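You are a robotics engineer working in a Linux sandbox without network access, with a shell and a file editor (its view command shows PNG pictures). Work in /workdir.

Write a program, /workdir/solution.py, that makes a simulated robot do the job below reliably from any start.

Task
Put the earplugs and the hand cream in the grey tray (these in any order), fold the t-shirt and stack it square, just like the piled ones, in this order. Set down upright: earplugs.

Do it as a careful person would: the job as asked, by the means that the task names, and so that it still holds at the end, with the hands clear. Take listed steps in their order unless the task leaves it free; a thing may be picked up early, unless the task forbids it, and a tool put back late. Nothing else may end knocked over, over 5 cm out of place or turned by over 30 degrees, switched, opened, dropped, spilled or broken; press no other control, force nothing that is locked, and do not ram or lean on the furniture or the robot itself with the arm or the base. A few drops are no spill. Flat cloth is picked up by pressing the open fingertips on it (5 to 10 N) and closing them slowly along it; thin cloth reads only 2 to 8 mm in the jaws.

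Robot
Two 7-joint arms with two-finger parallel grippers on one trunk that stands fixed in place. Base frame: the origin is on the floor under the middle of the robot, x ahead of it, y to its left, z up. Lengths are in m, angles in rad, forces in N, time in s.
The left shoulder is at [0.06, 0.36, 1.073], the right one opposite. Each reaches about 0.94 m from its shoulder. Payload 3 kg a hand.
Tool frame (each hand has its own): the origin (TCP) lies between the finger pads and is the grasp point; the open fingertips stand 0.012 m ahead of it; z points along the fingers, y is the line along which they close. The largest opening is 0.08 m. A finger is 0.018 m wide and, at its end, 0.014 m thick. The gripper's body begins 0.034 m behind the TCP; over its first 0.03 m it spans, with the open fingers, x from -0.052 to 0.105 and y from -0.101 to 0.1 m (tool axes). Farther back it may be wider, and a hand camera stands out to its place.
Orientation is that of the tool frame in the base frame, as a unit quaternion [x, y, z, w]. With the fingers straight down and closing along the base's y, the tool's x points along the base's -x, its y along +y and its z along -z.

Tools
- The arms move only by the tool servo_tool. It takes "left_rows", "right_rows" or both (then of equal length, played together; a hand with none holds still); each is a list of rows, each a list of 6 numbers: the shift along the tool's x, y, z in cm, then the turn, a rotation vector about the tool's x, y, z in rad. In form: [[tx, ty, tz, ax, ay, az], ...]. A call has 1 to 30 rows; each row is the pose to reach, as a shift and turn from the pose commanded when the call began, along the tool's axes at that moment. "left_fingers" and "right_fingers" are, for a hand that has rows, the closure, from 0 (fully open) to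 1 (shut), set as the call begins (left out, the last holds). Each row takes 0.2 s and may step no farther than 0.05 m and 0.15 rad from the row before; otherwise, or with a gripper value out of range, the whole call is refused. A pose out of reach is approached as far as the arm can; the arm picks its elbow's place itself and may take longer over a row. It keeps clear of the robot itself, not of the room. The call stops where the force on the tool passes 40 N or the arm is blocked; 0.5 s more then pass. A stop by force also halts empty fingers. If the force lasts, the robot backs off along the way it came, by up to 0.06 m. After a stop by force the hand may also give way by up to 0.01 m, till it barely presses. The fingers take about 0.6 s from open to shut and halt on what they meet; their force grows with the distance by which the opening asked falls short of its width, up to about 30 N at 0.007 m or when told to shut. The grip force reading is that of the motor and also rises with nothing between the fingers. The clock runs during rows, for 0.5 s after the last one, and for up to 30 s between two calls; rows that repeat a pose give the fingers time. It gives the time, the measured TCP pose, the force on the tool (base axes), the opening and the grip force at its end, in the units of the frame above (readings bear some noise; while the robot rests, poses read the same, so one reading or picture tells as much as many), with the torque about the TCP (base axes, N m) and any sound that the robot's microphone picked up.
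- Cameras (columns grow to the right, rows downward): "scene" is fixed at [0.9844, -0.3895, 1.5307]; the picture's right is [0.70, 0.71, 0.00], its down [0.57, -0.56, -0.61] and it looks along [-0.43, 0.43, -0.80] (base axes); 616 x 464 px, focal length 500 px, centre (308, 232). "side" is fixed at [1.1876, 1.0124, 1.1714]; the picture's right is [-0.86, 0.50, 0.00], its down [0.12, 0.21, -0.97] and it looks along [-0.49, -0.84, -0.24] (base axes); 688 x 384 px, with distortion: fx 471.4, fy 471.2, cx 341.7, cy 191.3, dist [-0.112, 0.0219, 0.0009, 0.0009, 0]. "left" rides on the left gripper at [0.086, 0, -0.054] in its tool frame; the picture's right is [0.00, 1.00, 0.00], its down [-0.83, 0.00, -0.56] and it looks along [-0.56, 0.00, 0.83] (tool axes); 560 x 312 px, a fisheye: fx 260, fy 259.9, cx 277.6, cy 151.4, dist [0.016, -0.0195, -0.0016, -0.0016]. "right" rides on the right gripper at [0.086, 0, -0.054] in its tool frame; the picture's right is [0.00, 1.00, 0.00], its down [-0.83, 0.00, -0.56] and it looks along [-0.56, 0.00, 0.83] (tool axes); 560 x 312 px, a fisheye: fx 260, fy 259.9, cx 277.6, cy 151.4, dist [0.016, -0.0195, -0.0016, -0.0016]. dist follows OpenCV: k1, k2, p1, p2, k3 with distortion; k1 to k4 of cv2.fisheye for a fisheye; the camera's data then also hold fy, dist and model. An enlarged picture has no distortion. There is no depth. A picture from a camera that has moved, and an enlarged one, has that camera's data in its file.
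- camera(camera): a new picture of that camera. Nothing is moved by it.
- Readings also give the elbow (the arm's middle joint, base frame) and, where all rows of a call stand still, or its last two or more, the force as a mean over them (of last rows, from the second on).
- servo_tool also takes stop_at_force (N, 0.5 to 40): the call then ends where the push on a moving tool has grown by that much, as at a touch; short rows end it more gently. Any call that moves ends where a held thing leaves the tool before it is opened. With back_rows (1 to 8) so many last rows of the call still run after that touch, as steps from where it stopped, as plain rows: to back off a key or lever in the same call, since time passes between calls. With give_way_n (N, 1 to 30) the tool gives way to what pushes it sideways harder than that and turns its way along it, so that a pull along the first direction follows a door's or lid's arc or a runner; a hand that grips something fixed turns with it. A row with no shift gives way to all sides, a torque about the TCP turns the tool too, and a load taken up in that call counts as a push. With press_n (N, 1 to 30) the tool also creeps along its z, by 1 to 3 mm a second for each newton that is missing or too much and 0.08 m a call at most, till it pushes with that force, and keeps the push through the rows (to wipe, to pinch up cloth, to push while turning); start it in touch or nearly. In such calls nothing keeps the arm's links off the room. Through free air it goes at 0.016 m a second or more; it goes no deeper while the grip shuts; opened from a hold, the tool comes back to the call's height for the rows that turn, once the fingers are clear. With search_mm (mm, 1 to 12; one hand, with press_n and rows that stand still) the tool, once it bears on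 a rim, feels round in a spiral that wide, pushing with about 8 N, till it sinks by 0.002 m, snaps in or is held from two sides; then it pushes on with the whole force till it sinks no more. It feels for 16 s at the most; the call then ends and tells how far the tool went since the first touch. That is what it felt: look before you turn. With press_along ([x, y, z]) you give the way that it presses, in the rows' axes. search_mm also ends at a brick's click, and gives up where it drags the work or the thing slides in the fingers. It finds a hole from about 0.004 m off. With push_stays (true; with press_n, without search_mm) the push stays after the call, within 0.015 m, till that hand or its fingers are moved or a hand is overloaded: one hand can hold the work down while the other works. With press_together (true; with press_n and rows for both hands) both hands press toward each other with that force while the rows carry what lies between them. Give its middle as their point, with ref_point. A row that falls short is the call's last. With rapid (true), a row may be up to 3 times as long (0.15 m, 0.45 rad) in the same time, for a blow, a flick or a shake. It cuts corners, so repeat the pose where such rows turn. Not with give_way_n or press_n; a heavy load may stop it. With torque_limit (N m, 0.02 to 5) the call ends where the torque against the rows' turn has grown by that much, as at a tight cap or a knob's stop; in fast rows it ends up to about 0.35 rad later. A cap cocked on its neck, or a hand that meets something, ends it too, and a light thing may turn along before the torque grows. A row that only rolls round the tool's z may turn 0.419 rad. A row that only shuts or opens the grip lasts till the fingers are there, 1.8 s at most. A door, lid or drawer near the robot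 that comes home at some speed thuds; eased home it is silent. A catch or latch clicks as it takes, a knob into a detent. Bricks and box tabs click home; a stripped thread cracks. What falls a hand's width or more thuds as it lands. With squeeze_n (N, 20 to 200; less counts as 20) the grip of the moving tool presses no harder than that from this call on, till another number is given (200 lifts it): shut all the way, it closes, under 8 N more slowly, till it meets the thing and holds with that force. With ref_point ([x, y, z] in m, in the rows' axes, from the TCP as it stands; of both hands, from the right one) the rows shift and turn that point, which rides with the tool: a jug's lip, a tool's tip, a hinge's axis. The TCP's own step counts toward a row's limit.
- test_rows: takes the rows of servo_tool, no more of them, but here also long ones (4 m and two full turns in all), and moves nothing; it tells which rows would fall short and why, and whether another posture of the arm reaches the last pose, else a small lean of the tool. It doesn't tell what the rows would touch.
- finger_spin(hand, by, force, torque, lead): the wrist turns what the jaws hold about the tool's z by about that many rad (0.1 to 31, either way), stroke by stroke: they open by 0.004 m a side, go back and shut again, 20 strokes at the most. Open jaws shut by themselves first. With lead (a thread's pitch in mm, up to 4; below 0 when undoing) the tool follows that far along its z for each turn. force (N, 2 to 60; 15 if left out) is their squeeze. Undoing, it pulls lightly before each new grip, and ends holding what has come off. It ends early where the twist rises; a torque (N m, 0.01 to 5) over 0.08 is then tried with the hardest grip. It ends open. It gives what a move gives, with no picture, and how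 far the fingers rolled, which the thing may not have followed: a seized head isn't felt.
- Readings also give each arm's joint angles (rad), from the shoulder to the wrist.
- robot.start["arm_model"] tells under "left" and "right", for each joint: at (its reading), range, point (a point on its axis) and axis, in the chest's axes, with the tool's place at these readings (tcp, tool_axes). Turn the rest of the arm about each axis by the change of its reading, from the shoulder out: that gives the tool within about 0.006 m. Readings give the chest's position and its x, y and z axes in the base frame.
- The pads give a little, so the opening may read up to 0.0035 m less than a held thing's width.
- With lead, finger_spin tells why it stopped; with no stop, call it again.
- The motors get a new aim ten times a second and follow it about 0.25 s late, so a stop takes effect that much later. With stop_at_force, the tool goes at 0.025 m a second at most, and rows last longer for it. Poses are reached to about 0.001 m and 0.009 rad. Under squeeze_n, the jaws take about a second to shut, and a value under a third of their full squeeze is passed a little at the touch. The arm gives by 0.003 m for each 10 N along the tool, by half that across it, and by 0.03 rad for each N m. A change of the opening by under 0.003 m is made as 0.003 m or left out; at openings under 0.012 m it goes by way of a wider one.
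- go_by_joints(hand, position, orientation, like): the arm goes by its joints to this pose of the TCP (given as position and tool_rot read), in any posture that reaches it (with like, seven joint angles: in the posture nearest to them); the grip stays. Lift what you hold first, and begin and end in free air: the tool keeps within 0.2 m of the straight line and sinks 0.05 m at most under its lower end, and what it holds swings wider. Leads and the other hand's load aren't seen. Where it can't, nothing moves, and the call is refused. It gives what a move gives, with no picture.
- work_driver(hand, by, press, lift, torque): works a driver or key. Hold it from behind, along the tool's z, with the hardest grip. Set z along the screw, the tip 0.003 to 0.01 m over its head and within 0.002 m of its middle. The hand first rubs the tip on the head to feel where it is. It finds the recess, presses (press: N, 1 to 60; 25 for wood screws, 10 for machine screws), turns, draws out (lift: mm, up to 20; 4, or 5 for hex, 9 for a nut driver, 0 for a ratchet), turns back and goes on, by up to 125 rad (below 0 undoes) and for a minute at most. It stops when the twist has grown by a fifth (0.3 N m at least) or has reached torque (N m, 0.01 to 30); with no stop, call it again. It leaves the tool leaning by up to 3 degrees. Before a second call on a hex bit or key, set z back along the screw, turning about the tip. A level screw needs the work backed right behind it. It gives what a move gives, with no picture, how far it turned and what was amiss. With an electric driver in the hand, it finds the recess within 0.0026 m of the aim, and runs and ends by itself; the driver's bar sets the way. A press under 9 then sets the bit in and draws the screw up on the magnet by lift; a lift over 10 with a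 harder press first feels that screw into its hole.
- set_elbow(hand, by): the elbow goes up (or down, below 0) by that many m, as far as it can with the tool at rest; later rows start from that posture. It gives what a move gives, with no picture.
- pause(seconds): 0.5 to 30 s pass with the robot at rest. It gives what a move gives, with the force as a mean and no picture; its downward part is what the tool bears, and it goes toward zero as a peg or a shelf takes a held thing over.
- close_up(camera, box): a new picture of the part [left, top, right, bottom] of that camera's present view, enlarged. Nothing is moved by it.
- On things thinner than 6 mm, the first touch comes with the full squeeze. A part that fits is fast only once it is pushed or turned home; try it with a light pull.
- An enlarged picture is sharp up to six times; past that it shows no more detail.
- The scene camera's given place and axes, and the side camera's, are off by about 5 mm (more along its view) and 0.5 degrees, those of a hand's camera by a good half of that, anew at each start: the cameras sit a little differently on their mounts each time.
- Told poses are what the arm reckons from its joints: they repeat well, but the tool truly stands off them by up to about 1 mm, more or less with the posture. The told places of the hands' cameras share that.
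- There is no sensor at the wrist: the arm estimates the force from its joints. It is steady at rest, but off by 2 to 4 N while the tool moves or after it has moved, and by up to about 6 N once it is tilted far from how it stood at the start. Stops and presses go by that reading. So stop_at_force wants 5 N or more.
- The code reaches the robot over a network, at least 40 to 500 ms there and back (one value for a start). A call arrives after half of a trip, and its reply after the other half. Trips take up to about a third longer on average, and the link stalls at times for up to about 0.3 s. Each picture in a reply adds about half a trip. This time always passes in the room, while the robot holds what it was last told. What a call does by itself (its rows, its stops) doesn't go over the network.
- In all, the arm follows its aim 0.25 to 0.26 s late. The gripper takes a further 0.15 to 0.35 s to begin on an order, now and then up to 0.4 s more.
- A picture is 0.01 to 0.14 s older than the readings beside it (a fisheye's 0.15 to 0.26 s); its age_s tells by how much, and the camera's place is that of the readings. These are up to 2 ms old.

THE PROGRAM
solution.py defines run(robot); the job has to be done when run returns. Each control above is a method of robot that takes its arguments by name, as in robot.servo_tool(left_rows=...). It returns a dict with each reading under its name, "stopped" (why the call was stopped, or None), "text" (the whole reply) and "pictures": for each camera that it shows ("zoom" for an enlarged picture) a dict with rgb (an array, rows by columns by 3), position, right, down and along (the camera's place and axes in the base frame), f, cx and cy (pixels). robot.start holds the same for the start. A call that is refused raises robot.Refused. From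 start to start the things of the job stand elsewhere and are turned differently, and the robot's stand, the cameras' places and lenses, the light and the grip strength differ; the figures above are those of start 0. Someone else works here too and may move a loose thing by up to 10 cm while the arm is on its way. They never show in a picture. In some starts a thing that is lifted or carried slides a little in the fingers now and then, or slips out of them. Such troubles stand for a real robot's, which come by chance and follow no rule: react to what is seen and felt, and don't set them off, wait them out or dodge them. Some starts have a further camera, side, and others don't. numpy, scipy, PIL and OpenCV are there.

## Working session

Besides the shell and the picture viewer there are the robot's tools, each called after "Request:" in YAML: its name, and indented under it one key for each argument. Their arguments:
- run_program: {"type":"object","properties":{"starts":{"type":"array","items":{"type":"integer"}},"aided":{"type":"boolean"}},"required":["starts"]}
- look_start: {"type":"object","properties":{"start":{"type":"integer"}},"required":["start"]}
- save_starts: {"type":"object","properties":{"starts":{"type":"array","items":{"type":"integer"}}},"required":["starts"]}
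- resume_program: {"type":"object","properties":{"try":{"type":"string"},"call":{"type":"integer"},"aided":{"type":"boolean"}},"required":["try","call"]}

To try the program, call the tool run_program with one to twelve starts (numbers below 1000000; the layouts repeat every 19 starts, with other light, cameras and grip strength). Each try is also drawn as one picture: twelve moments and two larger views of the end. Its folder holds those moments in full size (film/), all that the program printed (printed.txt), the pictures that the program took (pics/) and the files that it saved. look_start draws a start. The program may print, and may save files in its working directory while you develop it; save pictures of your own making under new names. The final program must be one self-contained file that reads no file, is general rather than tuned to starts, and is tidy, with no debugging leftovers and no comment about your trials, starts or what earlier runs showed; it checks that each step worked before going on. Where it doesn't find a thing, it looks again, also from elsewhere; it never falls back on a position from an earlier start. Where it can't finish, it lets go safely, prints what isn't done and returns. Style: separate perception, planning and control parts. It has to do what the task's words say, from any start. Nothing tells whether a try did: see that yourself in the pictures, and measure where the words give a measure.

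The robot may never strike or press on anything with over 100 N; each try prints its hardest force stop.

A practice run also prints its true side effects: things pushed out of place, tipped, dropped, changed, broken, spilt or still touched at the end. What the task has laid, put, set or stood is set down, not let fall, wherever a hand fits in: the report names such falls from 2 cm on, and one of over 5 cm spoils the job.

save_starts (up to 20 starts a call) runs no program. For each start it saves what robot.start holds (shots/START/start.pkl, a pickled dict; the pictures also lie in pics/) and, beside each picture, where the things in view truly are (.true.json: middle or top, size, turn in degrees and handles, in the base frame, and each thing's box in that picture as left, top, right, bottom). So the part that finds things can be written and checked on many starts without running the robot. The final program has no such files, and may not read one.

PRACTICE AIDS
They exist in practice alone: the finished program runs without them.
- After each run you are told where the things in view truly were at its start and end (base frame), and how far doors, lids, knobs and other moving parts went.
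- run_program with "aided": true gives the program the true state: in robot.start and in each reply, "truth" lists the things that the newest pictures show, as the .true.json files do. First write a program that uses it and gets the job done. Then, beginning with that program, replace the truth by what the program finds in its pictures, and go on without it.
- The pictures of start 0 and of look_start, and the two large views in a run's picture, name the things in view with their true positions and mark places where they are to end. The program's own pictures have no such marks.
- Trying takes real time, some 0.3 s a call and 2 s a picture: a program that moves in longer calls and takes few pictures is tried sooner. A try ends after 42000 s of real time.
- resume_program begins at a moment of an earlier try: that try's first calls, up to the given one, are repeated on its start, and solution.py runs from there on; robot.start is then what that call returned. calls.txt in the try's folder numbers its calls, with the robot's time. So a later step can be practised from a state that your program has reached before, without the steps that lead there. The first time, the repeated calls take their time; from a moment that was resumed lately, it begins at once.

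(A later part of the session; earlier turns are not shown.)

```bash
cd /workdir && wc -l src/*.py && cat src/e_job.py
```

```text
   92 src/a_base.py
  421 src/b_see.py
  213 src/c_plan.py
  122 src/d_ctl.py
  510 src/e_job.py
 1358 total
# ------------------------------------------------------------------------------------- the job

HOLDS_CLOTH, HOLDS_TWO_LAYERS, HOLDS_FOUR_LAYERS = 0.0015, 0.0033, 0.0058
CUFF_HALF_SPAN, SHOULDER_HALF_SPAN = 0.338, 0.18
LOWER_HALF, HEM_MARGIN = 0.31, 0.035
FOLDING_Y = 0.045


class Job:
    """The steps of the job; each looks before it acts and checks what came of it."""

    def __init__(self, robot):
        self.robot, self.arms = robot, Arms(robot)
        self.bench = Bench(ROUGH_BENCH_HEIGHT, None, None)
        self.mount_shift = {hand: np.zeros(3) for hand in HANDS}
        self.pile = self.pile_home = self.tray = self.tray_home = None
        self.pile_height = ROUGH_PILE_HEIGHT

    def let_go(self):
        """Put down what the hands hold and take them clear."""
        arms, z = self.arms, self.bench.z
        hanging = {hand: arms.pose(hand) for hand in HANDS
                   if HOLDS_CLOTH <= arms.opening(hand) < 0.012 and arms.pose(hand).point[2] > z + 0.15}
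        with suppress(Trouble):
            arms.stay(HANDS, openings={hand: 0.04 for hand in HANDS if arms.opening(hand) < HOLDS_CLOTH})
            if 0.02 < arms.opening("left") < 0.06 and arms.reading["left_grip_force"] > 5:
                arms.lower("left", z + 0.022)
            elif hanging:
                middle = np.mean([held.point for held in hanging.values()], 0)
                y = np.clip(middle[1], -0.05, 0.1)
                arms.move(*({hand: shifted(held, (self.bench.front + ahead, y, z + height) - middle)
                             for hand, held in hanging.items()} for ahead, height in ((0.15, 0.6), (0.25, 0.4), (0.2, 0.13))))
        with suppress(Trouble):
            arms.stay(HANDS, openings={hand: arms.opening(hand) + 0.025 for hand in HANDS})
            arms.move({hand: raised(arms.pose(hand), max(0, z + 0.16 - arms.pose(hand).point[2])) for hand in HANDS})

    @contextmanager
    def attempt(self, name):
        """Let go after a failure, so that the caller can look again and repeat the step."""
        try:
            yield
        except Trouble as trouble:
            print(f"An attempt to {name} failed: {trouble}.")
            self.let_go()

    def insist(self, name, step):
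        for _ in range(2):
            with self.attempt(name):
                return step()
        raise Trouble(f"it was not possible to {name}")

    # Looking

    def picture(self, hand):
        data = self.robot.camera(camera=hand)["pictures"][hand]
        return Picture(data, self.arms.opening(hand), self.bench.z, self.mount_shift[hand])

    def look_from(self, height, **spots):
        """Take the named hands, open, above these spots and get a picture from each."""
        self.arms.move({hand: reaching(hand, np.asarray(xy), self.bench.z + height, 0) for hand, xy in spots.items()},
                       openings={hand: FULL_OPENING for hand in spots})
        for hand in spots:
            self.arms.unwind(hand)
        return [self.picture(hand) for hand in spots]

    def search(self, name, hand, around, find, height=0.42):
        """Look for a thing from above a spot and, if it does not show, from elsewhere."""
        for *shift, scale in ((0, 0, 1), (0.05, -0.1, 1), (-0.03, 0.1, 1), (-0.04, 0, 0.6), (-0.04, -0.15, 0.6), (0.06, 0, 0.6)):
            found = find(*self.look_from(max(0.2, height * scale), **{hand: np.add(around, shift)}))
            if found:
                return found
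        raise Trouble(f"the {name} was not found")

    def see_pile(self, expected):
        around = np.clip(expected.centre[0] - 0.14, 0.5, 0.64), max(expected.centre[1], -0.68)
        self.pile = self.search("pile", "right", around, lambda picture: follow_pile(
            picture, self.bench, self.pile._replace(place=expected), self.pile_height))
        return self.pile.place

    def see_shirt(self, name, y, find):
        """Look for a feature of the shirt with both hands and, if it does not show, from elsewhere."""
        for x, apart, height in ((0.56, 0.17, 0.36), (0.62, 0.2, 0.42), (0.53, 0.15, 0.3)):
            pictures = self.look_from(height, left=(x, y + apart), right=(x, y - apart))
            outlines = cloth_outlines(pictures, self.bench, 0.004, pile=self.pile)
            found = outlines and find(outlines[0], pictures)
            if found:
                return found, outlines[0]
        raise Trouble(f"the shirt's {name} was not found")

    def survey(self):
        """Calibrate the hand cameras and measure the table and the pile."""
        for x, height in ((0.6, 0.40), (0.56, 0.43), (0.62, 0.36)):
            pictures = self.look_from(height, left=(x, 0.25), right=(x, -0.55))
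            shifts = [find_mount_shift(picture, self.arms.pose(hand)) for hand, picture in zip(HANDS, pictures)]
            if all(shift is not None for shift in shifts):
                break
        self.mount_shift.update({hand: shift for hand, shift in zip(HANDS, shifts) if shift is not None})
        self.bench = self.search("table", "left", (0.53, 0.25), lambda picture: find_bench([picture], self.bench.z))
        bare = find_bare_spot([self.picture("left")], self.bench)
        self.arms.move({"left": pose(bare, self.bench.z + 0.1)}, openings={"left": 0.02})
        self.arms.move({"left": pose(bare, self.bench.z + 0.025)}, stop_at_force=8)
        self.arms.move({"left": raised(self.arms.pose("left"), -0.03)}, step=0.0015, stop_at_force=6)
        self.arms.touch_down(["left"], 9)
        self.bench = self.bench._replace(z=self.arms.pose("left").point[2] - FINGERTIP)
        self.arms.rise(["left"], 0.12)
        self.pile = self.search("pile", "right", (0.62, -0.58), lambda picture: find_pile(picture, self.bench), 0.46)
        self.pile_home = self.pile.place

    # Jars and tray

    def see_jars(self):
        """Look for the tray and the jars. Tells how the jars lie and where there is cloth."""
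        jars, trays, cloth = dict.fromkeys(JARS), [], []

        def find(picture):
            jars.update({jar: find_jar(picture, self.bench, jar) for jar in JARS if not jars[jar]})
            trays.extend(filter(None, [find_tray(picture, self.bench)]))
            cloth.extend(cloth_outlines([picture], self.bench, 0.01))
            return trays and all(jars.values())

        y = max(self.bench.left - 0.33, self.tray.centre[1] - 0.05 if self.tray else 0)
        self.search("tray or a jar", "left", (0.62, y), find, 0.36)
        self.tray = trays[0]
        for jar in self.waiting(jars):
            if jar.plain:  # Only a look from right above tells whether it lies flat or on its rim.
                self.arms.move({"left": reaching("left", jars[jar].centre - [0, 0.025], self.bench.z + 0.25, -90)})
                jars[jar] = find_jar(self.picture("left"), self.bench, jar) or jars[jar]
        return jars, cloth

    def waiting(self, jars):
        """The jars that do not yet stand in the tray."""
        return [jar for jar, lie in jars.items() if lie.tip or not in_tray(jar, lie.centre, self.tray)]

    def fill_tray(self):
        """Handle one jar at a time, looking anew each time, until both stand in the tray."""
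        for _ in range(12):
            jars, cloth = self.see_jars()
            if not self.waiting(jars):
                return
            jar = self.waiting(jars)[0]
            with self.attempt(f"move the {jar.name}"):
                if jars[jar].tip:
                    self.stand_up(jar, jars[jar])
                else:
                    self.put_in_tray(jar, jars, cloth)
        raise Trouble("the jars did not get into the tray")

    def pick(self, jar, lie, grasp, by_ends=False):
        """Take a jar, checking on the way that it is still there. Tells where it was taken."""
        arms = self.arms
        width, opening = (jar.height, jar.height + 0.02) if by_ends else (2 * jar.radius, FULL_OPENING)
        for gap, leeway in ((0.12, 0.025), (0.055, 0.012)):
            arms.move({"left": raised(grasp, gap)}, openings={"left": opening})
            seen = find_jar(self.picture("left"), self.bench, jar, lie)
            if not seen or distance(seen.centre, lie.centre) > leeway:
                raise Trouble("it is no longer where it was")
            grasp, lie = shifted(grasp, np.append(seen.centre - lie.centre, 0)), seen
        arms.move({"left": raised(grasp, 0.035)})
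        if not arms.lower("left", grasp.point[2]):
            raise Trouble("the fingers met something")
        arms.set_fingers(["left"], 0, squeeze_n=25)
        if abs(arms.opening("left") - width) > 0.009:
            raise Trouble("the grasp missed")
        return grasp

    def put_in_tray(self, jar, jars, cloth):
        """Carry a standing jar over the tray's wall and set it down; if that fails, take it back."""
        arms, other = self.arms, next(other for other in JARS if other != jar)
        slot = plan_slot(jar, self.tray, other, jars[other].centre)
        walls = evenly(np.repeat(rectangle(self.tray, TRAY_LENGTH, TRAY_WIDTH), 5, 0))
        obstacles = np.vstack([jars[other].centre + other.radius * unit(np.arange(0, 360, 30)), walls, *cloth])
        plan = plan_jar_move(jars[jar].centre, slot, self.bench.z + jar.grip, obstacles)
        if plan is None:
            raise Trouble("it is out of reach")
        grasp, goal = self.pick(jar, jars[jar], plan[0]), plan[1]
        for start, end in ((grasp, goal), (goal, grasp)):
            arms.move(*plan_carry(start, end, other, jars[other].centre), step=0.025)
            if arms.lower("left", end.point[2], slack=0.016):
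                break
        arms.release(["left"], arms.opening("left") + 0.012, (0, 0, 0.1))

    def stand_up(self, jar, lie):
        """Take a fallen jar one step toward standing: to a bare corner, or through a quarter turn there."""
        arms, z = self.arms, self.bench.z + jar.radius
        corner = np.array([self.bench.front + 0.1, self.bench.left - 0.1])
        if lie.tip == 180:
            grasp = self.pick(jar, lie, reaching("left", lie.centre, self.bench.z + jar.grip, -90))
            goal = pose(corner, z + 0.014, 180, 60, 0)
        elif distance(lie.centre, corner) > 0.06 or abs(lie.angle) > 25:
            yaw = wrap(lie.angle + 135, 180) - 45
            grasp = self.pick(jar, lie, reaching("left", lie.centre, z + 0.016, yaw), by_ends=True)
            goal = pose(corner, z + 0.012, yaw - lie.angle)
        else:
            grasp = self.pick(jar, lie, pose(spot(lie, jar.height / 2 - 0.013, 0), z, lie.angle + 180))
            height = unit(jar.tilt) @ (jar.radius, jar.height - 0.013) - 0.005
            goal = pose(corner, self.bench.z + height, 180, jar.tilt, 0)
        lift = 0.042 if distance(lie.centre, corner) > 0.06 else 0.025
        arms.move({"left": raised(grasp, lift)}, {"left": raised(goal, lift)}, step=0.03)
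        arms.lower("left", goal.point[2])
        arms.release(["left"], arms.opening("left") + 0.02, -0.06 * goal.axes[:, 2])
        arms.rise(["left"], 0.1)

    def slide_tray(self, goal):
        """Slide the tray by one of its walls, so slowly that the jars in it stay as they stand."""
        arms = self.arms
        for _ in range(6):
            jars, _ = self.see_jars()
            if distance(self.tray.centre, goal.centre) < 0.02 and abs(self.tray.angle - goal.angle) < 10:
                return
            point = plan_tray_hold(self.tray, jars)
            hold, target = (pose(spot(tray, *point), self.bench.z + 0.021, tray.angle) for tray in (self.tray, goal))
            with self.attempt("slide the tray"):
                arms.move({"left": raised(hold, 0.1)}, {"left": raised(hold, 0.04)}, openings={"left": 0.028})
                if arms.lower("left", hold.point[2]):
                    arms.set_fingers(["left"], 0, squeeze_n=20)
                    arms.move({"left": raised(target, arms.pose("left").point[2] - target.point[2])}, step=0.002)
                    self.tray = goal
                arms.release(["left"], 0.025, (0, 0, 0.1))
        raise Trouble("the tray could not be slid")

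    def clear_tray_away(self):
        self.tray_home = self.tray
        self.slide_tray(Place(np.array([np.clip(self.tray.centre[0], 0.66, 0.76), min(self.bench.left - 0.06, 0.47)]), 0))
        self.fill_tray()

    def return_tray(self):
        self.slide_tray(self.tray_home)
        self.fill_tray()

    # Pile

    def fetch_pile(self, left_limit):
        """Slide the pile to where both hands reach it, keeping it to the right of a limit."""
        goal = Place(np.array([self.bench.front + 0.095, -0.43]), -68)
        place = self.see_pile(self.pile.place)
        for _ in range(6):
            turn = wrap(goal.angle - place.angle)
            if distance(place.centre, goal.centre) < 0.015 and abs(turn) < 7:
                return
            aim = goal._replace(angle=place.angle + turn * (abs(turn) > 5))
            with self.attempt("slide the pile"):
                way = plan_drag(self.pile, aim, self.bench, left_limit)
                z = self.bench.z + self.pile_height + FINGERTIP
                self.pile_height += self.arms.drag(*({"right": pose(finger.centre, z, finger.angle)} for finger in way))
                place = aim
            place = self.see_pile(place)
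        raise Trouble("the pile could not be slid")

    def return_pile(self):
        """Push the pile home by its rim, since pressing on it would shift the shirt that it carries."""
        home, bare = self.pile_home, self.pile
        if misplacement(self.see_pile(bare.place), bare.place) < 0.05:
            self.pile = bare
        for _ in range(5):
            miss = misplacement(self.pile.place, home)
            fingers, end = min((plan_push(self.pile, home, way) for way in (0, -90)), key=lambda plan: misplacement(plan[1], home))
            note("push", self.pile.place, fingers[0], fingers[-1], end, "home", home)
            if miss < 0.02 or misplacement(end, home) > miss - 0.008:
                break
            with self.attempt("push the pile"):
                self.arms.push("right", fingers, self.bench.z)
            self.see_pile(end)
        if misplacement(self.pile.place, home) > 0.045:
            raise Trouble("the pile could not be put back")

    # Shirt

    def check_hold(self, hands=HANDS, least=HOLDS_CLOTH):
        for hand in hands:
            if self.arms.opening(hand) < least:
                raise Trouble(f"the {hand} hand does not hold the cloth")

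    def pinch(self, targets, deeper, least=HOLDS_CLOTH, opening=0.04, wider=0, **options):
        """Pinch the cloth; a hand that gets too few layers tries again, farther in or more widely."""
        if any(target.point[0] < self.bench.front + 0.01 for target in targets.values()):
            raise Trouble("the cloth hangs over the table's edge")
        for enough in (least, least, 0.7 * least, HOLDS_CLOTH):
            self.arms.pinch(targets, opening, **options)
            targets = {hand: shifted(target, np.append(deeper[hand], 0))
                       for hand, target in targets.items() if self.arms.opening(hand) < max(enough, HOLDS_CLOTH)}
            if not targets:
                return
            opening = min(opening + wider, 0.07)
            self.arms.release(list(targets), opening, (0, 0, 0.04))
        raise Trouble("the cloth could not be pinched")

    def lane(self):
        """The middle of the free stretch of table between the pile and the tray."""
        pile_edge = rectangle(*self.pile)[:, 1].max()
        return np.clip((pile_edge + self.tray.centre[1] - TRAY_WIDTH / 2) / 2, -0.01, 0.03)

    def see_cuffs(self):
        def find_roughly(picture):
            outlines = cloth_outlines([picture], self.bench, 0.006, pile=self.pile)
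            return outlines and find_cuffs(outlines[0])

        def find_closely(picture):
            outlines = cloth_outlines([picture], self.bench, 0.006, Grid.around(middle, 0.2, 0.001), self.pile)
            return outlines and find_cuffs(outlines[0])

        rough = self.search("shirt's cuffs", "right", (0.56, self.pile.place.centre[1] + 0.42), find_roughly, 0.3)
        middle = (rough[0].point + rough[1].point) / 2
        return self.search("shirt's cuffs", "right", middle - [0.04, 0], find_closely, 0.2)

    def spread(self):
        """Lift the shirt by its cuffs and lay it down with its hem toward the robot."""
        arms, z, front, y = self.arms, self.bench.z, self.bench.front, self.lane()
        left, right = self.see_cuffs()
        way = min(left, right, key=lambda corner: corner.point[0]).inward
        at_left, at_right = spot(Place(left.point, way), 0.039, 0.014), spot(Place(right.point, way), 0.012, 0.012)
        arms.move({"left": pose(at_left + [-0.07, 0.33], z + 0.21, way - 47, 12)}, openings={"left": 0.04})
        self.pinch({"right": pose(at_right, z, way - 27)}, {"right": 0.01 * unit(way + 45)}, thickness=0.008)
        arms.move({"right": pose(at_right + [0.008, -0.052], z + 0.11, way - 27, 30, 80)})
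        self.pinch({"left": pose(at_left, z, way - 47, 12)}, {"left": 0.01 * unit(way)})
        wide = CUFF_HALF_SPAN
        arms.move({"left": pose((0.62, at_left[1] + 0.13), z + 0.26, -35, 30), "right": pose((0.66, at_right[1] - 0.07), z + 0.26, 10, 30)},
                  {"left": pose((0.62, y + 0.18), z + 0.51, -25, 45), "right": pose((0.62, y - wide), z + 0.51, 0, 45)},
                  {"left": pose((0.56, y + wide), z + 0.66, -15, 55), "right": pose((0.56, y - wide), z + 0.66, -5, 55)})
        self.check_hold()
        path = ((3, front - 0.05, 0.59, wide, 45), (5, front - 0.05, 0.36, wide, 30), (8, 0.84, 0.24, wide, 30),
                (3, 0.89, 0.33, wide, 40), (6, 0.87, 0.07, 0.30, 22))
        arms.move(*(Swing(rows, "even", abreast(straight_ahead(y), x, z + height, half_span, tilt, (None, None)))
                    for rows, x, height, half_span, tilt in path))
        self.check_hold()
        arms.release(HANDS, 0.06)

    def take_edge(self, place, points, **options):
        """Pinch two points of an edge that faces the robot. Tells how far apart to hold them, halved."""
        self.pinch({hand: pose(point, self.bench.z, place.angle + yaw) for hand, point, yaw in zip(HANDS, points, (-90, 90))},
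                   {hand: 0.01 * unit(place.angle + way) for hand, way in zip(HANDS, (-60, 60))}, **options)
        return distance(*(self.arms.pose(hand).point for hand in HANDS)) / 2 + 0.003

    def swing(self, line, half_span, *path):
        """Carry the cloth between both hands through (rows, pace, distance along the line, height, tilt)."""
        self.arms.move(*(Swing(rows, pace, abreast(line, along, self.bench.z + height, half_span, tilt))
                         for rows, pace, along, height, tilt in path))
        self.check_hold()

    def turn_over(self):
        """Lift the shirt by its hem and lay it down, other side up, with its collar toward the robot."""
        line, clear = straight_ahead(self.lane()), self.bench.front - 0.06
        (hem, length), _ = self.see_shirt("hem", self.lane(), lambda outline, _: find_hem(outline))
        note("hem edge", hem, length)
        half_span = self.take_edge(hem, spot(hem, 0.03, np.array([1, -1]) * (length / 2 - 0.015)))
        self.swing(line, half_span, (7, "start", 0.62, 0.36, 10), (7, "stop", 0.58, 0.72, 40))
        self.swing(line, half_span, (3, "soft", clear, 0.68, 35), (6, "soft", clear, 0.31, 10),
                   (10, "soft", 0.86, 0.45, 40), (2, "even", 0.86, 0.45, 40), (10, "soft", 0.86, 0.06, 15))
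        self.arms.release(HANDS, 0.05)

    def fold_in_half(self):
        """Lift the shirt by its shoulders, lay its lower half down and the upper half back over it."""
        hem_goal = self.bench.front + 0.045
        collar, outline = self.see_shirt("collar", self.lane(), lambda outline, _: find_collar(outline))
        note("collar", collar)
        sides = np.array([1, -1]) * SHOULDER_HALF_SPAN
        inset = 0.034 + np.nanmedian([extent(outline, collar, side)[0] for side in sides])
        half_span = self.take_edge(collar, spot(collar, inset, sides), least=HOLDS_TWO_LAYERS, force=9)
        drag_height = 0.394 - 1.25 * (inset - 0.085)
        for leeway in (0.02, 0.02, 0.025, 0.03, 0.05):
            hem = self.lay_lower_half(half_span, drag_height)
            note("hem", hem.centre[0] if hem else 0.5, hem, "inset", inset, "height", drag_height)
            if hem and hem.centre[0] < hem_goal + leeway:
                fold = hem._replace(centre=hem.centre + [LOWER_HALF, 0])
                self.lay_shoulders(half_span, fold, inset)
                return self.hang_out(fold)
            drag_height += max((hem_goal - hem.centre[0]) / 3, -0.02) if hem else 0.008
        raise Trouble("the hem could not be laid")

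    def lay_lower_half(self, half_span, drag_height):
        """Draw the hanging shirt over the table's edge and begin to fold it back. Tells how the hem lies."""
        line, clear = straight_ahead(FOLDING_Y), self.bench.front - 0.06
        self.swing(line, half_span, (7, "start", 0.62, 0.36, 10), (7, "stop", 0.58, 0.70, 40))
        self.swing(line, half_span, (3, "soft", clear, 0.66, 35), (6, "soft", clear, 0.22, 10),
                   (8, "soft", 0.87, 0.20, 30), (5, "soft", 0.87, drag_height, 40))
        self.swing(line, half_span, (3, "start", 0.89, 0.31, 35), (2, "stop", 0.925, 0.27, 35), (7, "soft", 0.76, 0.17, 0))
        return find_laid_hem([self.picture(hand) for hand in HANDS], self.bench, FOLDING_Y)

    def lay_shoulders(self, half_span, fold, inset):
        """Bring the shoulders down briskly, so that the collar swings out ahead of them, and let go.

        The fold mirrors a slant of the lower half, so the hands turn by nearly twice that slant.
        """
        line, end = fold._replace(angle=1.6 * fold.angle), inset - LOWER_HALF - 0.012
        self.swing(line, half_span, (2, "soft", end + 0.085, 0.16, 0))
        self.swing(line, half_span, (2, "even", end - 0.005, 0.10, 0), (1, "even", end, 0.03, 0), (2, "even", end, 0.024, 0))
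        self.arms.release(HANDS, 0.04)

    def hang_out(self, fold):
        """Slide the halved shirt partly over the table's edge and back, so that its wrinkles fall out."""
        stops = [Place(np.array([self.bench.front + hem + LOWER_HALF, FOLDING_Y]), 0) for hem in (-0.125, HEM_MARGIN)]
        self.arms.drag(*({hand: fingertips_at(pose(spot(place, -0.07, across), self.bench.z, 0, 14), 0.001)
                          for hand, across in zip(HANDS, (0.15, -0.17))} for place in (fold, *stops)),
                       opening=0.04, step=0.0135)

    def see_half(self):
        """The halved shirt's middle line, from its print away from its collar, and its outline."""
        logo, outline = self.see_shirt("print", FOLDING_Y, lambda outline, pictures: find_print(
            pictures, outline, self.bench.z + 0.01))
        collar = find_collar(outline)
        middle = logo._replace(angle=heading(logo.centre - collar.centre)) if collar else logo
        note("half", collar, logo, middle.angle, [extent(outline, middle, across) for across in (0.135, -0.135)])
        if abs(middle.angle) > 12 or not abs(np.ptp(extent(outline, middle, self.pile.width / 2)) - self.pile.length) < 0.05:
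            raise Trouble("the shirt does not lie folded in half")
        return middle, outline

    def take_crease(self, middle, outline):
        """Pinch the halved shirt at both ends of its left crease, one hand at a time as the arms come close."""
        arms, z, crease = self.arms, self.bench.z, self.pile.width / 2
        hem = self.bench.front + HEM_MARGIN - spot(middle, 0, crease)[0]
        far = spot(middle, extent(outline, middle, crease)[1] - 0.025, crease + 0.002)
        nears = spot(middle, hem + np.array([0.048, 0.04, 0.032, 0.024]), crease + 0.008)
        lean = next((tilt for tilt in range(12, 40, 2)
                     if stretch("left", pose(far, z + 0.016, -180, tilt, 0)) < FULL_STRETCH), 40)
        arms.move(Swing(8, "start", {"left": pose((0.68, 0.25), z + 0.26, -100, 5, -20), "right": pose((0.55, -0.15), z + 0.3, 0, 5)}),
                  Swing(7, "stop", {"left": pose(far, z + 0.1, -180, lean, 0), "right": pose(nears[0] - [0.03, 0.24], z + 0.14, 0, 20)}))
        self.pinch({"left": pose(far, z, -180, lean, 0)}, {"left": -0.005 * unit(middle.angle)},
                   least=0.0036, opening=0.05, thickness=0.008, force=9)
        arms.move({"left": pose(far - [0.005, 0], z + 0.052, -180, 34, -62)})
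        for near in nears:
            if arms.gets_to("right", pose(near - [0.02, 0.07], z + 0.08, 0, 20), pose(near, z + 0.075, 0, 20)):
                break
        self.pinch({"right": pose(near, z, 0, 20)}, {"right": (0, 0)},
                   least=HOLDS_FOUR_LAYERS, opening=0.05, wider=0.01, thickness=0.008, force=9)
        return near, far

    def fold_onto_pile(self, middle, outline):
        """Lift the halved shirt along its left crease and lay it on the pile with both sides under."""
        arms, z, pile = self.arms, self.bench.z, self.pile
        near, far = self.take_crease(middle, outline)
        half_span = distance(near, far) / 2 + 0.003
        arms.move(Swing(5, "soft", {"left": pose(far - [0, 0.02], z + 0.12, -180, 34, -55),
                                    "right": pose(near - [0.003, 0.02], z + 0.12, 0, 28, 25)}),
                  Swing(8, "start", in_line(np.array([0.70, 0.06]), 30, z + 0.36, half_span, 20)),
                  Swing(9, "stop", in_line(np.array([0.62, -0.12]), 85, z + 0.64, half_span, 35)))
        self.check_hold()
        alongs = 0.021 - pile.length / 2 + np.array([0, 2 * half_span])

        def over_pile(tilt, *spots):
            """Each hand so far in from the pile's right edge and so high above its top."""
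            return {hand: reaching(hand, spot(pile.place, along, inward - pile.width / 2), z + self.pile_height + height,
                                   pile.place.angle + yaw, tilt, 0.70)
                    for hand, along, yaw, (inward, height) in zip(HANDS, alongs, (0, 180), spots)}

        # The doubled lower end, in the left hand, needs more cloth for its creases than the shoulders do.
        above = over_pile(30, (0.02, 0.56), (0.025, 0.56))
        arms.move(Swing(9, "soft", above), Swing(4, "even", above))
        arms.move(Swing(12, "soft", over_pile(20, (0.288, 0.276), (0.283, 0.264))))
        arms.move(Swing(12, "soft", over_pile(0, (0.014, 0.04), (0.032, 0.04))))
        self.check_hold()
        arms.release(HANDS, 0.04, np.append(-0.02 * unit(pile.place.angle + 30), 0.08))
        self.pile_height += 0.022
        arms.move(Swing(9, "soft", {"left": pose((0.5, 0.2), z + 0.36), "right": pose((0.52, pile.place.centre[1]), z + 0.41)}),
                  openings={hand: FULL_OPENING for hand in HANDS})

    def pat_crease(self):
        """Press down the roll that has formed along the pile's left edge."""
        place, top = self.pile.place, self.bench.z + self.pile_height
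        for along in (-0.11, 0.03):
            pressed = pose(spot(place, along, self.pile.width / 2 - 0.03), top + 0.004, place.angle + 90)
            self.arms.move(*({"right": raised(pressed, gap)} for gap in (0.09, 0.05)), openings={"right": 0.06})
            self.arms.move({"right": pressed}, stop_at_force=7)
            self.arms.rise(["right"], 0.09)

    def lies_square(self):
        """Whether the shirt keeps to the pile's edges and shows its print straight and in the middle."""
        place, length, width = self.pile

        def find(picture):
            outlines = cloth_outlines([picture], self.bench, self.pile_height, Grid.around(place.centre, 0.3, 0.002))
            logo = outlines and find_print([picture], outlines[0], self.bench.z + self.pile_height + 0.01)
            return logo and (logo, outlines[0])

        around = np.clip(place.centre[0] - 0.1, 0.5, 0.66), max(place.centre[1], -0.68)
        logo, outline = self.search("stacked shirt", "right", around, find)
        along, across = local(place, outline)
        overhang = max(abs(along).max() - length / 2, abs(across).max() - width / 2)
        note("square", overhang, local(place, logo.centre), wrap(logo.angle - place.angle, 180))
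        return overhang < 0.035 and abs(local(place, logo.centre)[1]) < 0.025 and abs(wrap(logo.angle - place.angle, 180)) < 10

    def stack_shirt(self):
        self.clear_tray_away()
        self.insist("spread the shirt", self.spread)
        self.insist("turn the shirt over", self.turn_over)
        self.insist("fold the shirt in half", self.fold_in_half)
        middle, outline = self.see_half()
        self.fetch_pile(outline[:, 1].min())
        self.fold_onto_pile(middle, outline)
        self.pat_crease()
        if not self.lies_square():
            print("Not done: the t-shirt is on the pile, but it does not lie square.")


def note(*values):
    print(*values)


def run(robot):
    job = Job(robot)
    steps = [("find the table and the pile", job.survey),
             ("put the earplugs and the hand cream in the tray", job.fill_tray),
             ("fold the t-shirt and stack it", job.stack_shirt),
             ("put the tray back", job.return_tray),
             ("put the pile back", job.return_pile)]
    for index, (_, step) in enumerate(steps):
        try:
            step()
        except Trouble as trouble:
            job.let_go()
            print(f"Stopped, since {trouble}. Not done: " + "; ".join(name for name, _ in steps[index:]) + ".")
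            return
```

```bash
cd /workdir && cat src/a_base.py && cat build.sh && cat dev/r_full.py dev/mk.py dev/r_hang.py
```

```text
"""Put two jars into a tray, then fold a t-shirt and stack it on a pile of folded ones.

The shirt is spread by its cuffs, turned over by its hem, folded in half by its shoulders and
folded in thirds as it is laid on the pile. That takes both hands and a clear table, so the tray
is slid aside and the pile is slid within reach of both arms; both are put back afterwards.

Lengths are in metres, in the base frame; angles on the table are in degrees from x towards y.
"""
from collections import namedtuple
from contextlib import contextmanager, suppress

import cv2
import numpy as np
from scipy.optimize import least_squares
from scipy.spatial.transform import Rotation

HANDS = ("left", "right")
SHOULDER = {"left": np.array([0.06, 0.36, 1.073]), "right": np.array([0.06, -0.36, 1.073])}
FINGERTIP = 0.012
FULL_OPENING = 0.08

Pose = namedtuple("Pose", "point axes")
Place = namedtuple("Place", "centre angle")
Bench = namedtuple("Bench", "z front left")
Jar = namedtuple("Jar", "name colour bands radius height grip slot turn tilt plain")
Lie = namedtuple("Lie", "centre angle tip")
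Box = namedtuple("Box", "place length width")
Outline = namedtuple("Outline", "map find_ends reaches tolerance notch")
Corner = namedtuple("Corner", "point turn inward index")
Swing = namedtuple("Swing", "rows pace poses")

# bands: heights between which the side is coloured; grip: height of the grasp;
# slot: preferred place along the tray; turn: the hand's yaw against the tray when setting down;
# tilt: how far to raise it from its side for it to stand; plain: coloured all over, with both ends alike.
JARS = (Jar("hand cream", "green", ((0.002, 0.030),), 0.026, 0.030,
            grip=0.022, slot=-0.015, turn=-90, tilt=52, plain=True),
        Jar("earplugs", "orange", ((0.005, 0.017), (0.026, 0.034), (0.039, 0.047)), 0.0225, 0.047,
            grip=0.037, slot=0.046, turn=0, tilt=66, plain=False))
TRAY_LENGTH, TRAY_WIDTH, TRAY_HEIGHT, TRAY_WALL = 0.167, 0.096, 0.025, 0.004
ROUGH_BENCH_HEIGHT = 0.74
ROUGH_PILE_HEIGHT = 0.035


class Trouble(Exception):
    """A step did not work."""


# ------------------------------------------------------------------------------------ geometry

def unit(angle):
    angle = np.radians(angle)
    return np.stack([np.cos(angle), np.sin(angle)], -1)


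def heading(vector):
    vector = np.asarray(vector)
    return np.degrees(np.arctan2(vector[..., 1], vector[..., 0]))


def wrap(angle, period=360):
    return (angle + period / 2) % period - period / 2


def cross(a, b):
    return a[..., 0] * b[..., 1] - a[..., 1] * b[..., 0]


def distance(a, b):
    return np.linalg.norm(np.subtract(a, b), axis=-1)


def lifted(xy, z):
    xy = np.asarray(xy, float)
    return np.concatenate([xy, np.full(xy.shape[:-1] + (1,), z)], -1)


def spot(place, along, across):
    """The point that lies so far along and to the left of a place."""
    along, across = np.asarray(along)[..., None], np.asarray(across)[..., None]
    return place.centre + along * unit(place.angle) + across * unit(place.angle + 90)


def local(place, points):
    """The inverse of spot: distances along and to the left."""
    offset = np.asarray(points) - place.centre
    return offset @ unit(place.angle), offset @ unit(place.angle + 90)


def rectangle(place, length, width):
    return spot(place, np.array([1, -1, -1, 1]) * length / 2, np.array([1, 1, -1, -1]) * width / 2)


#!/bin/bash
# build.sh [dev-file]
cd /workdir
if [ -z "$1" ]; then cat src/[a-e]_*.py > solution.py; else cat src/[a-e]_*.py dev/wrap.py dev/$1.py > solution.py; fi
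python3 -m py_compile solution.py && wc -l solution.py
def dev(robot):
    hooks()
    _final_run(Spy(robot))
#!/usr/bin/env python3
# mk.py RUN START TAG devfile : build a resume program with the job's state as logged at TAG
import sys,os
run,s,tag,f=sys.argv[1:5]
l=[l for l in open(f'/workdir/runs/{run}_start{s}/log.txt') if l.startswith(f'STATE {tag} ')][0]
print(l[:30])
open('/workdir/dev/r_tmp.py','w').write('STATE = '+l.split(' ',3)[3]+'\nARG = '+(sys.argv[5] if len(sys.argv)>5 else 'None')+'\n'+open(f'/workdir/dev/{f}.py').read())
os.system('/workdir/build.sh r_tmp')
def state(job):
    def find(outline, pictures): return find_print(pictures, outline, job.bench.z + 0.01)
    def see_half(): return job.see_shirt("print", FOLDING_Y, find)
    logo, o = see_half()
    tips = [min(o[abs(o[:, 1] - logo.centre[1] - k * 0.08) < 0.03], key=lambda p: p[0]) for k in (1, -1)]
    note('TIPS', logo, tips, [logo.centre[0] - t[0] for t in tips], [extent(o, Place(logo.centre, 0), a)[1] for a in (0.13, -0.13)])
    return logo, tips
def dev(robot):
    job = Job(Spy(robot)); restore(job, STATE); half_span, hem, inset = ARG; arms = job.arms; z = job.bench.z
    keep(job, 'x')
    job.swing(FOLDING_Y, half_span, (7, "soft", 0.925, 0.28, 35), (7, "soft", 0.73, 0.16, 0))
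    hem = find_laid_hem([job.picture(hand) for hand in HANDS], job.bench, FOLDING_Y); note('HEM', hem)
    job.lay_shoulders(half_span, hem + inset - 0.027)
    state(job)
    job.hang_out(hem)
    state(job)
```

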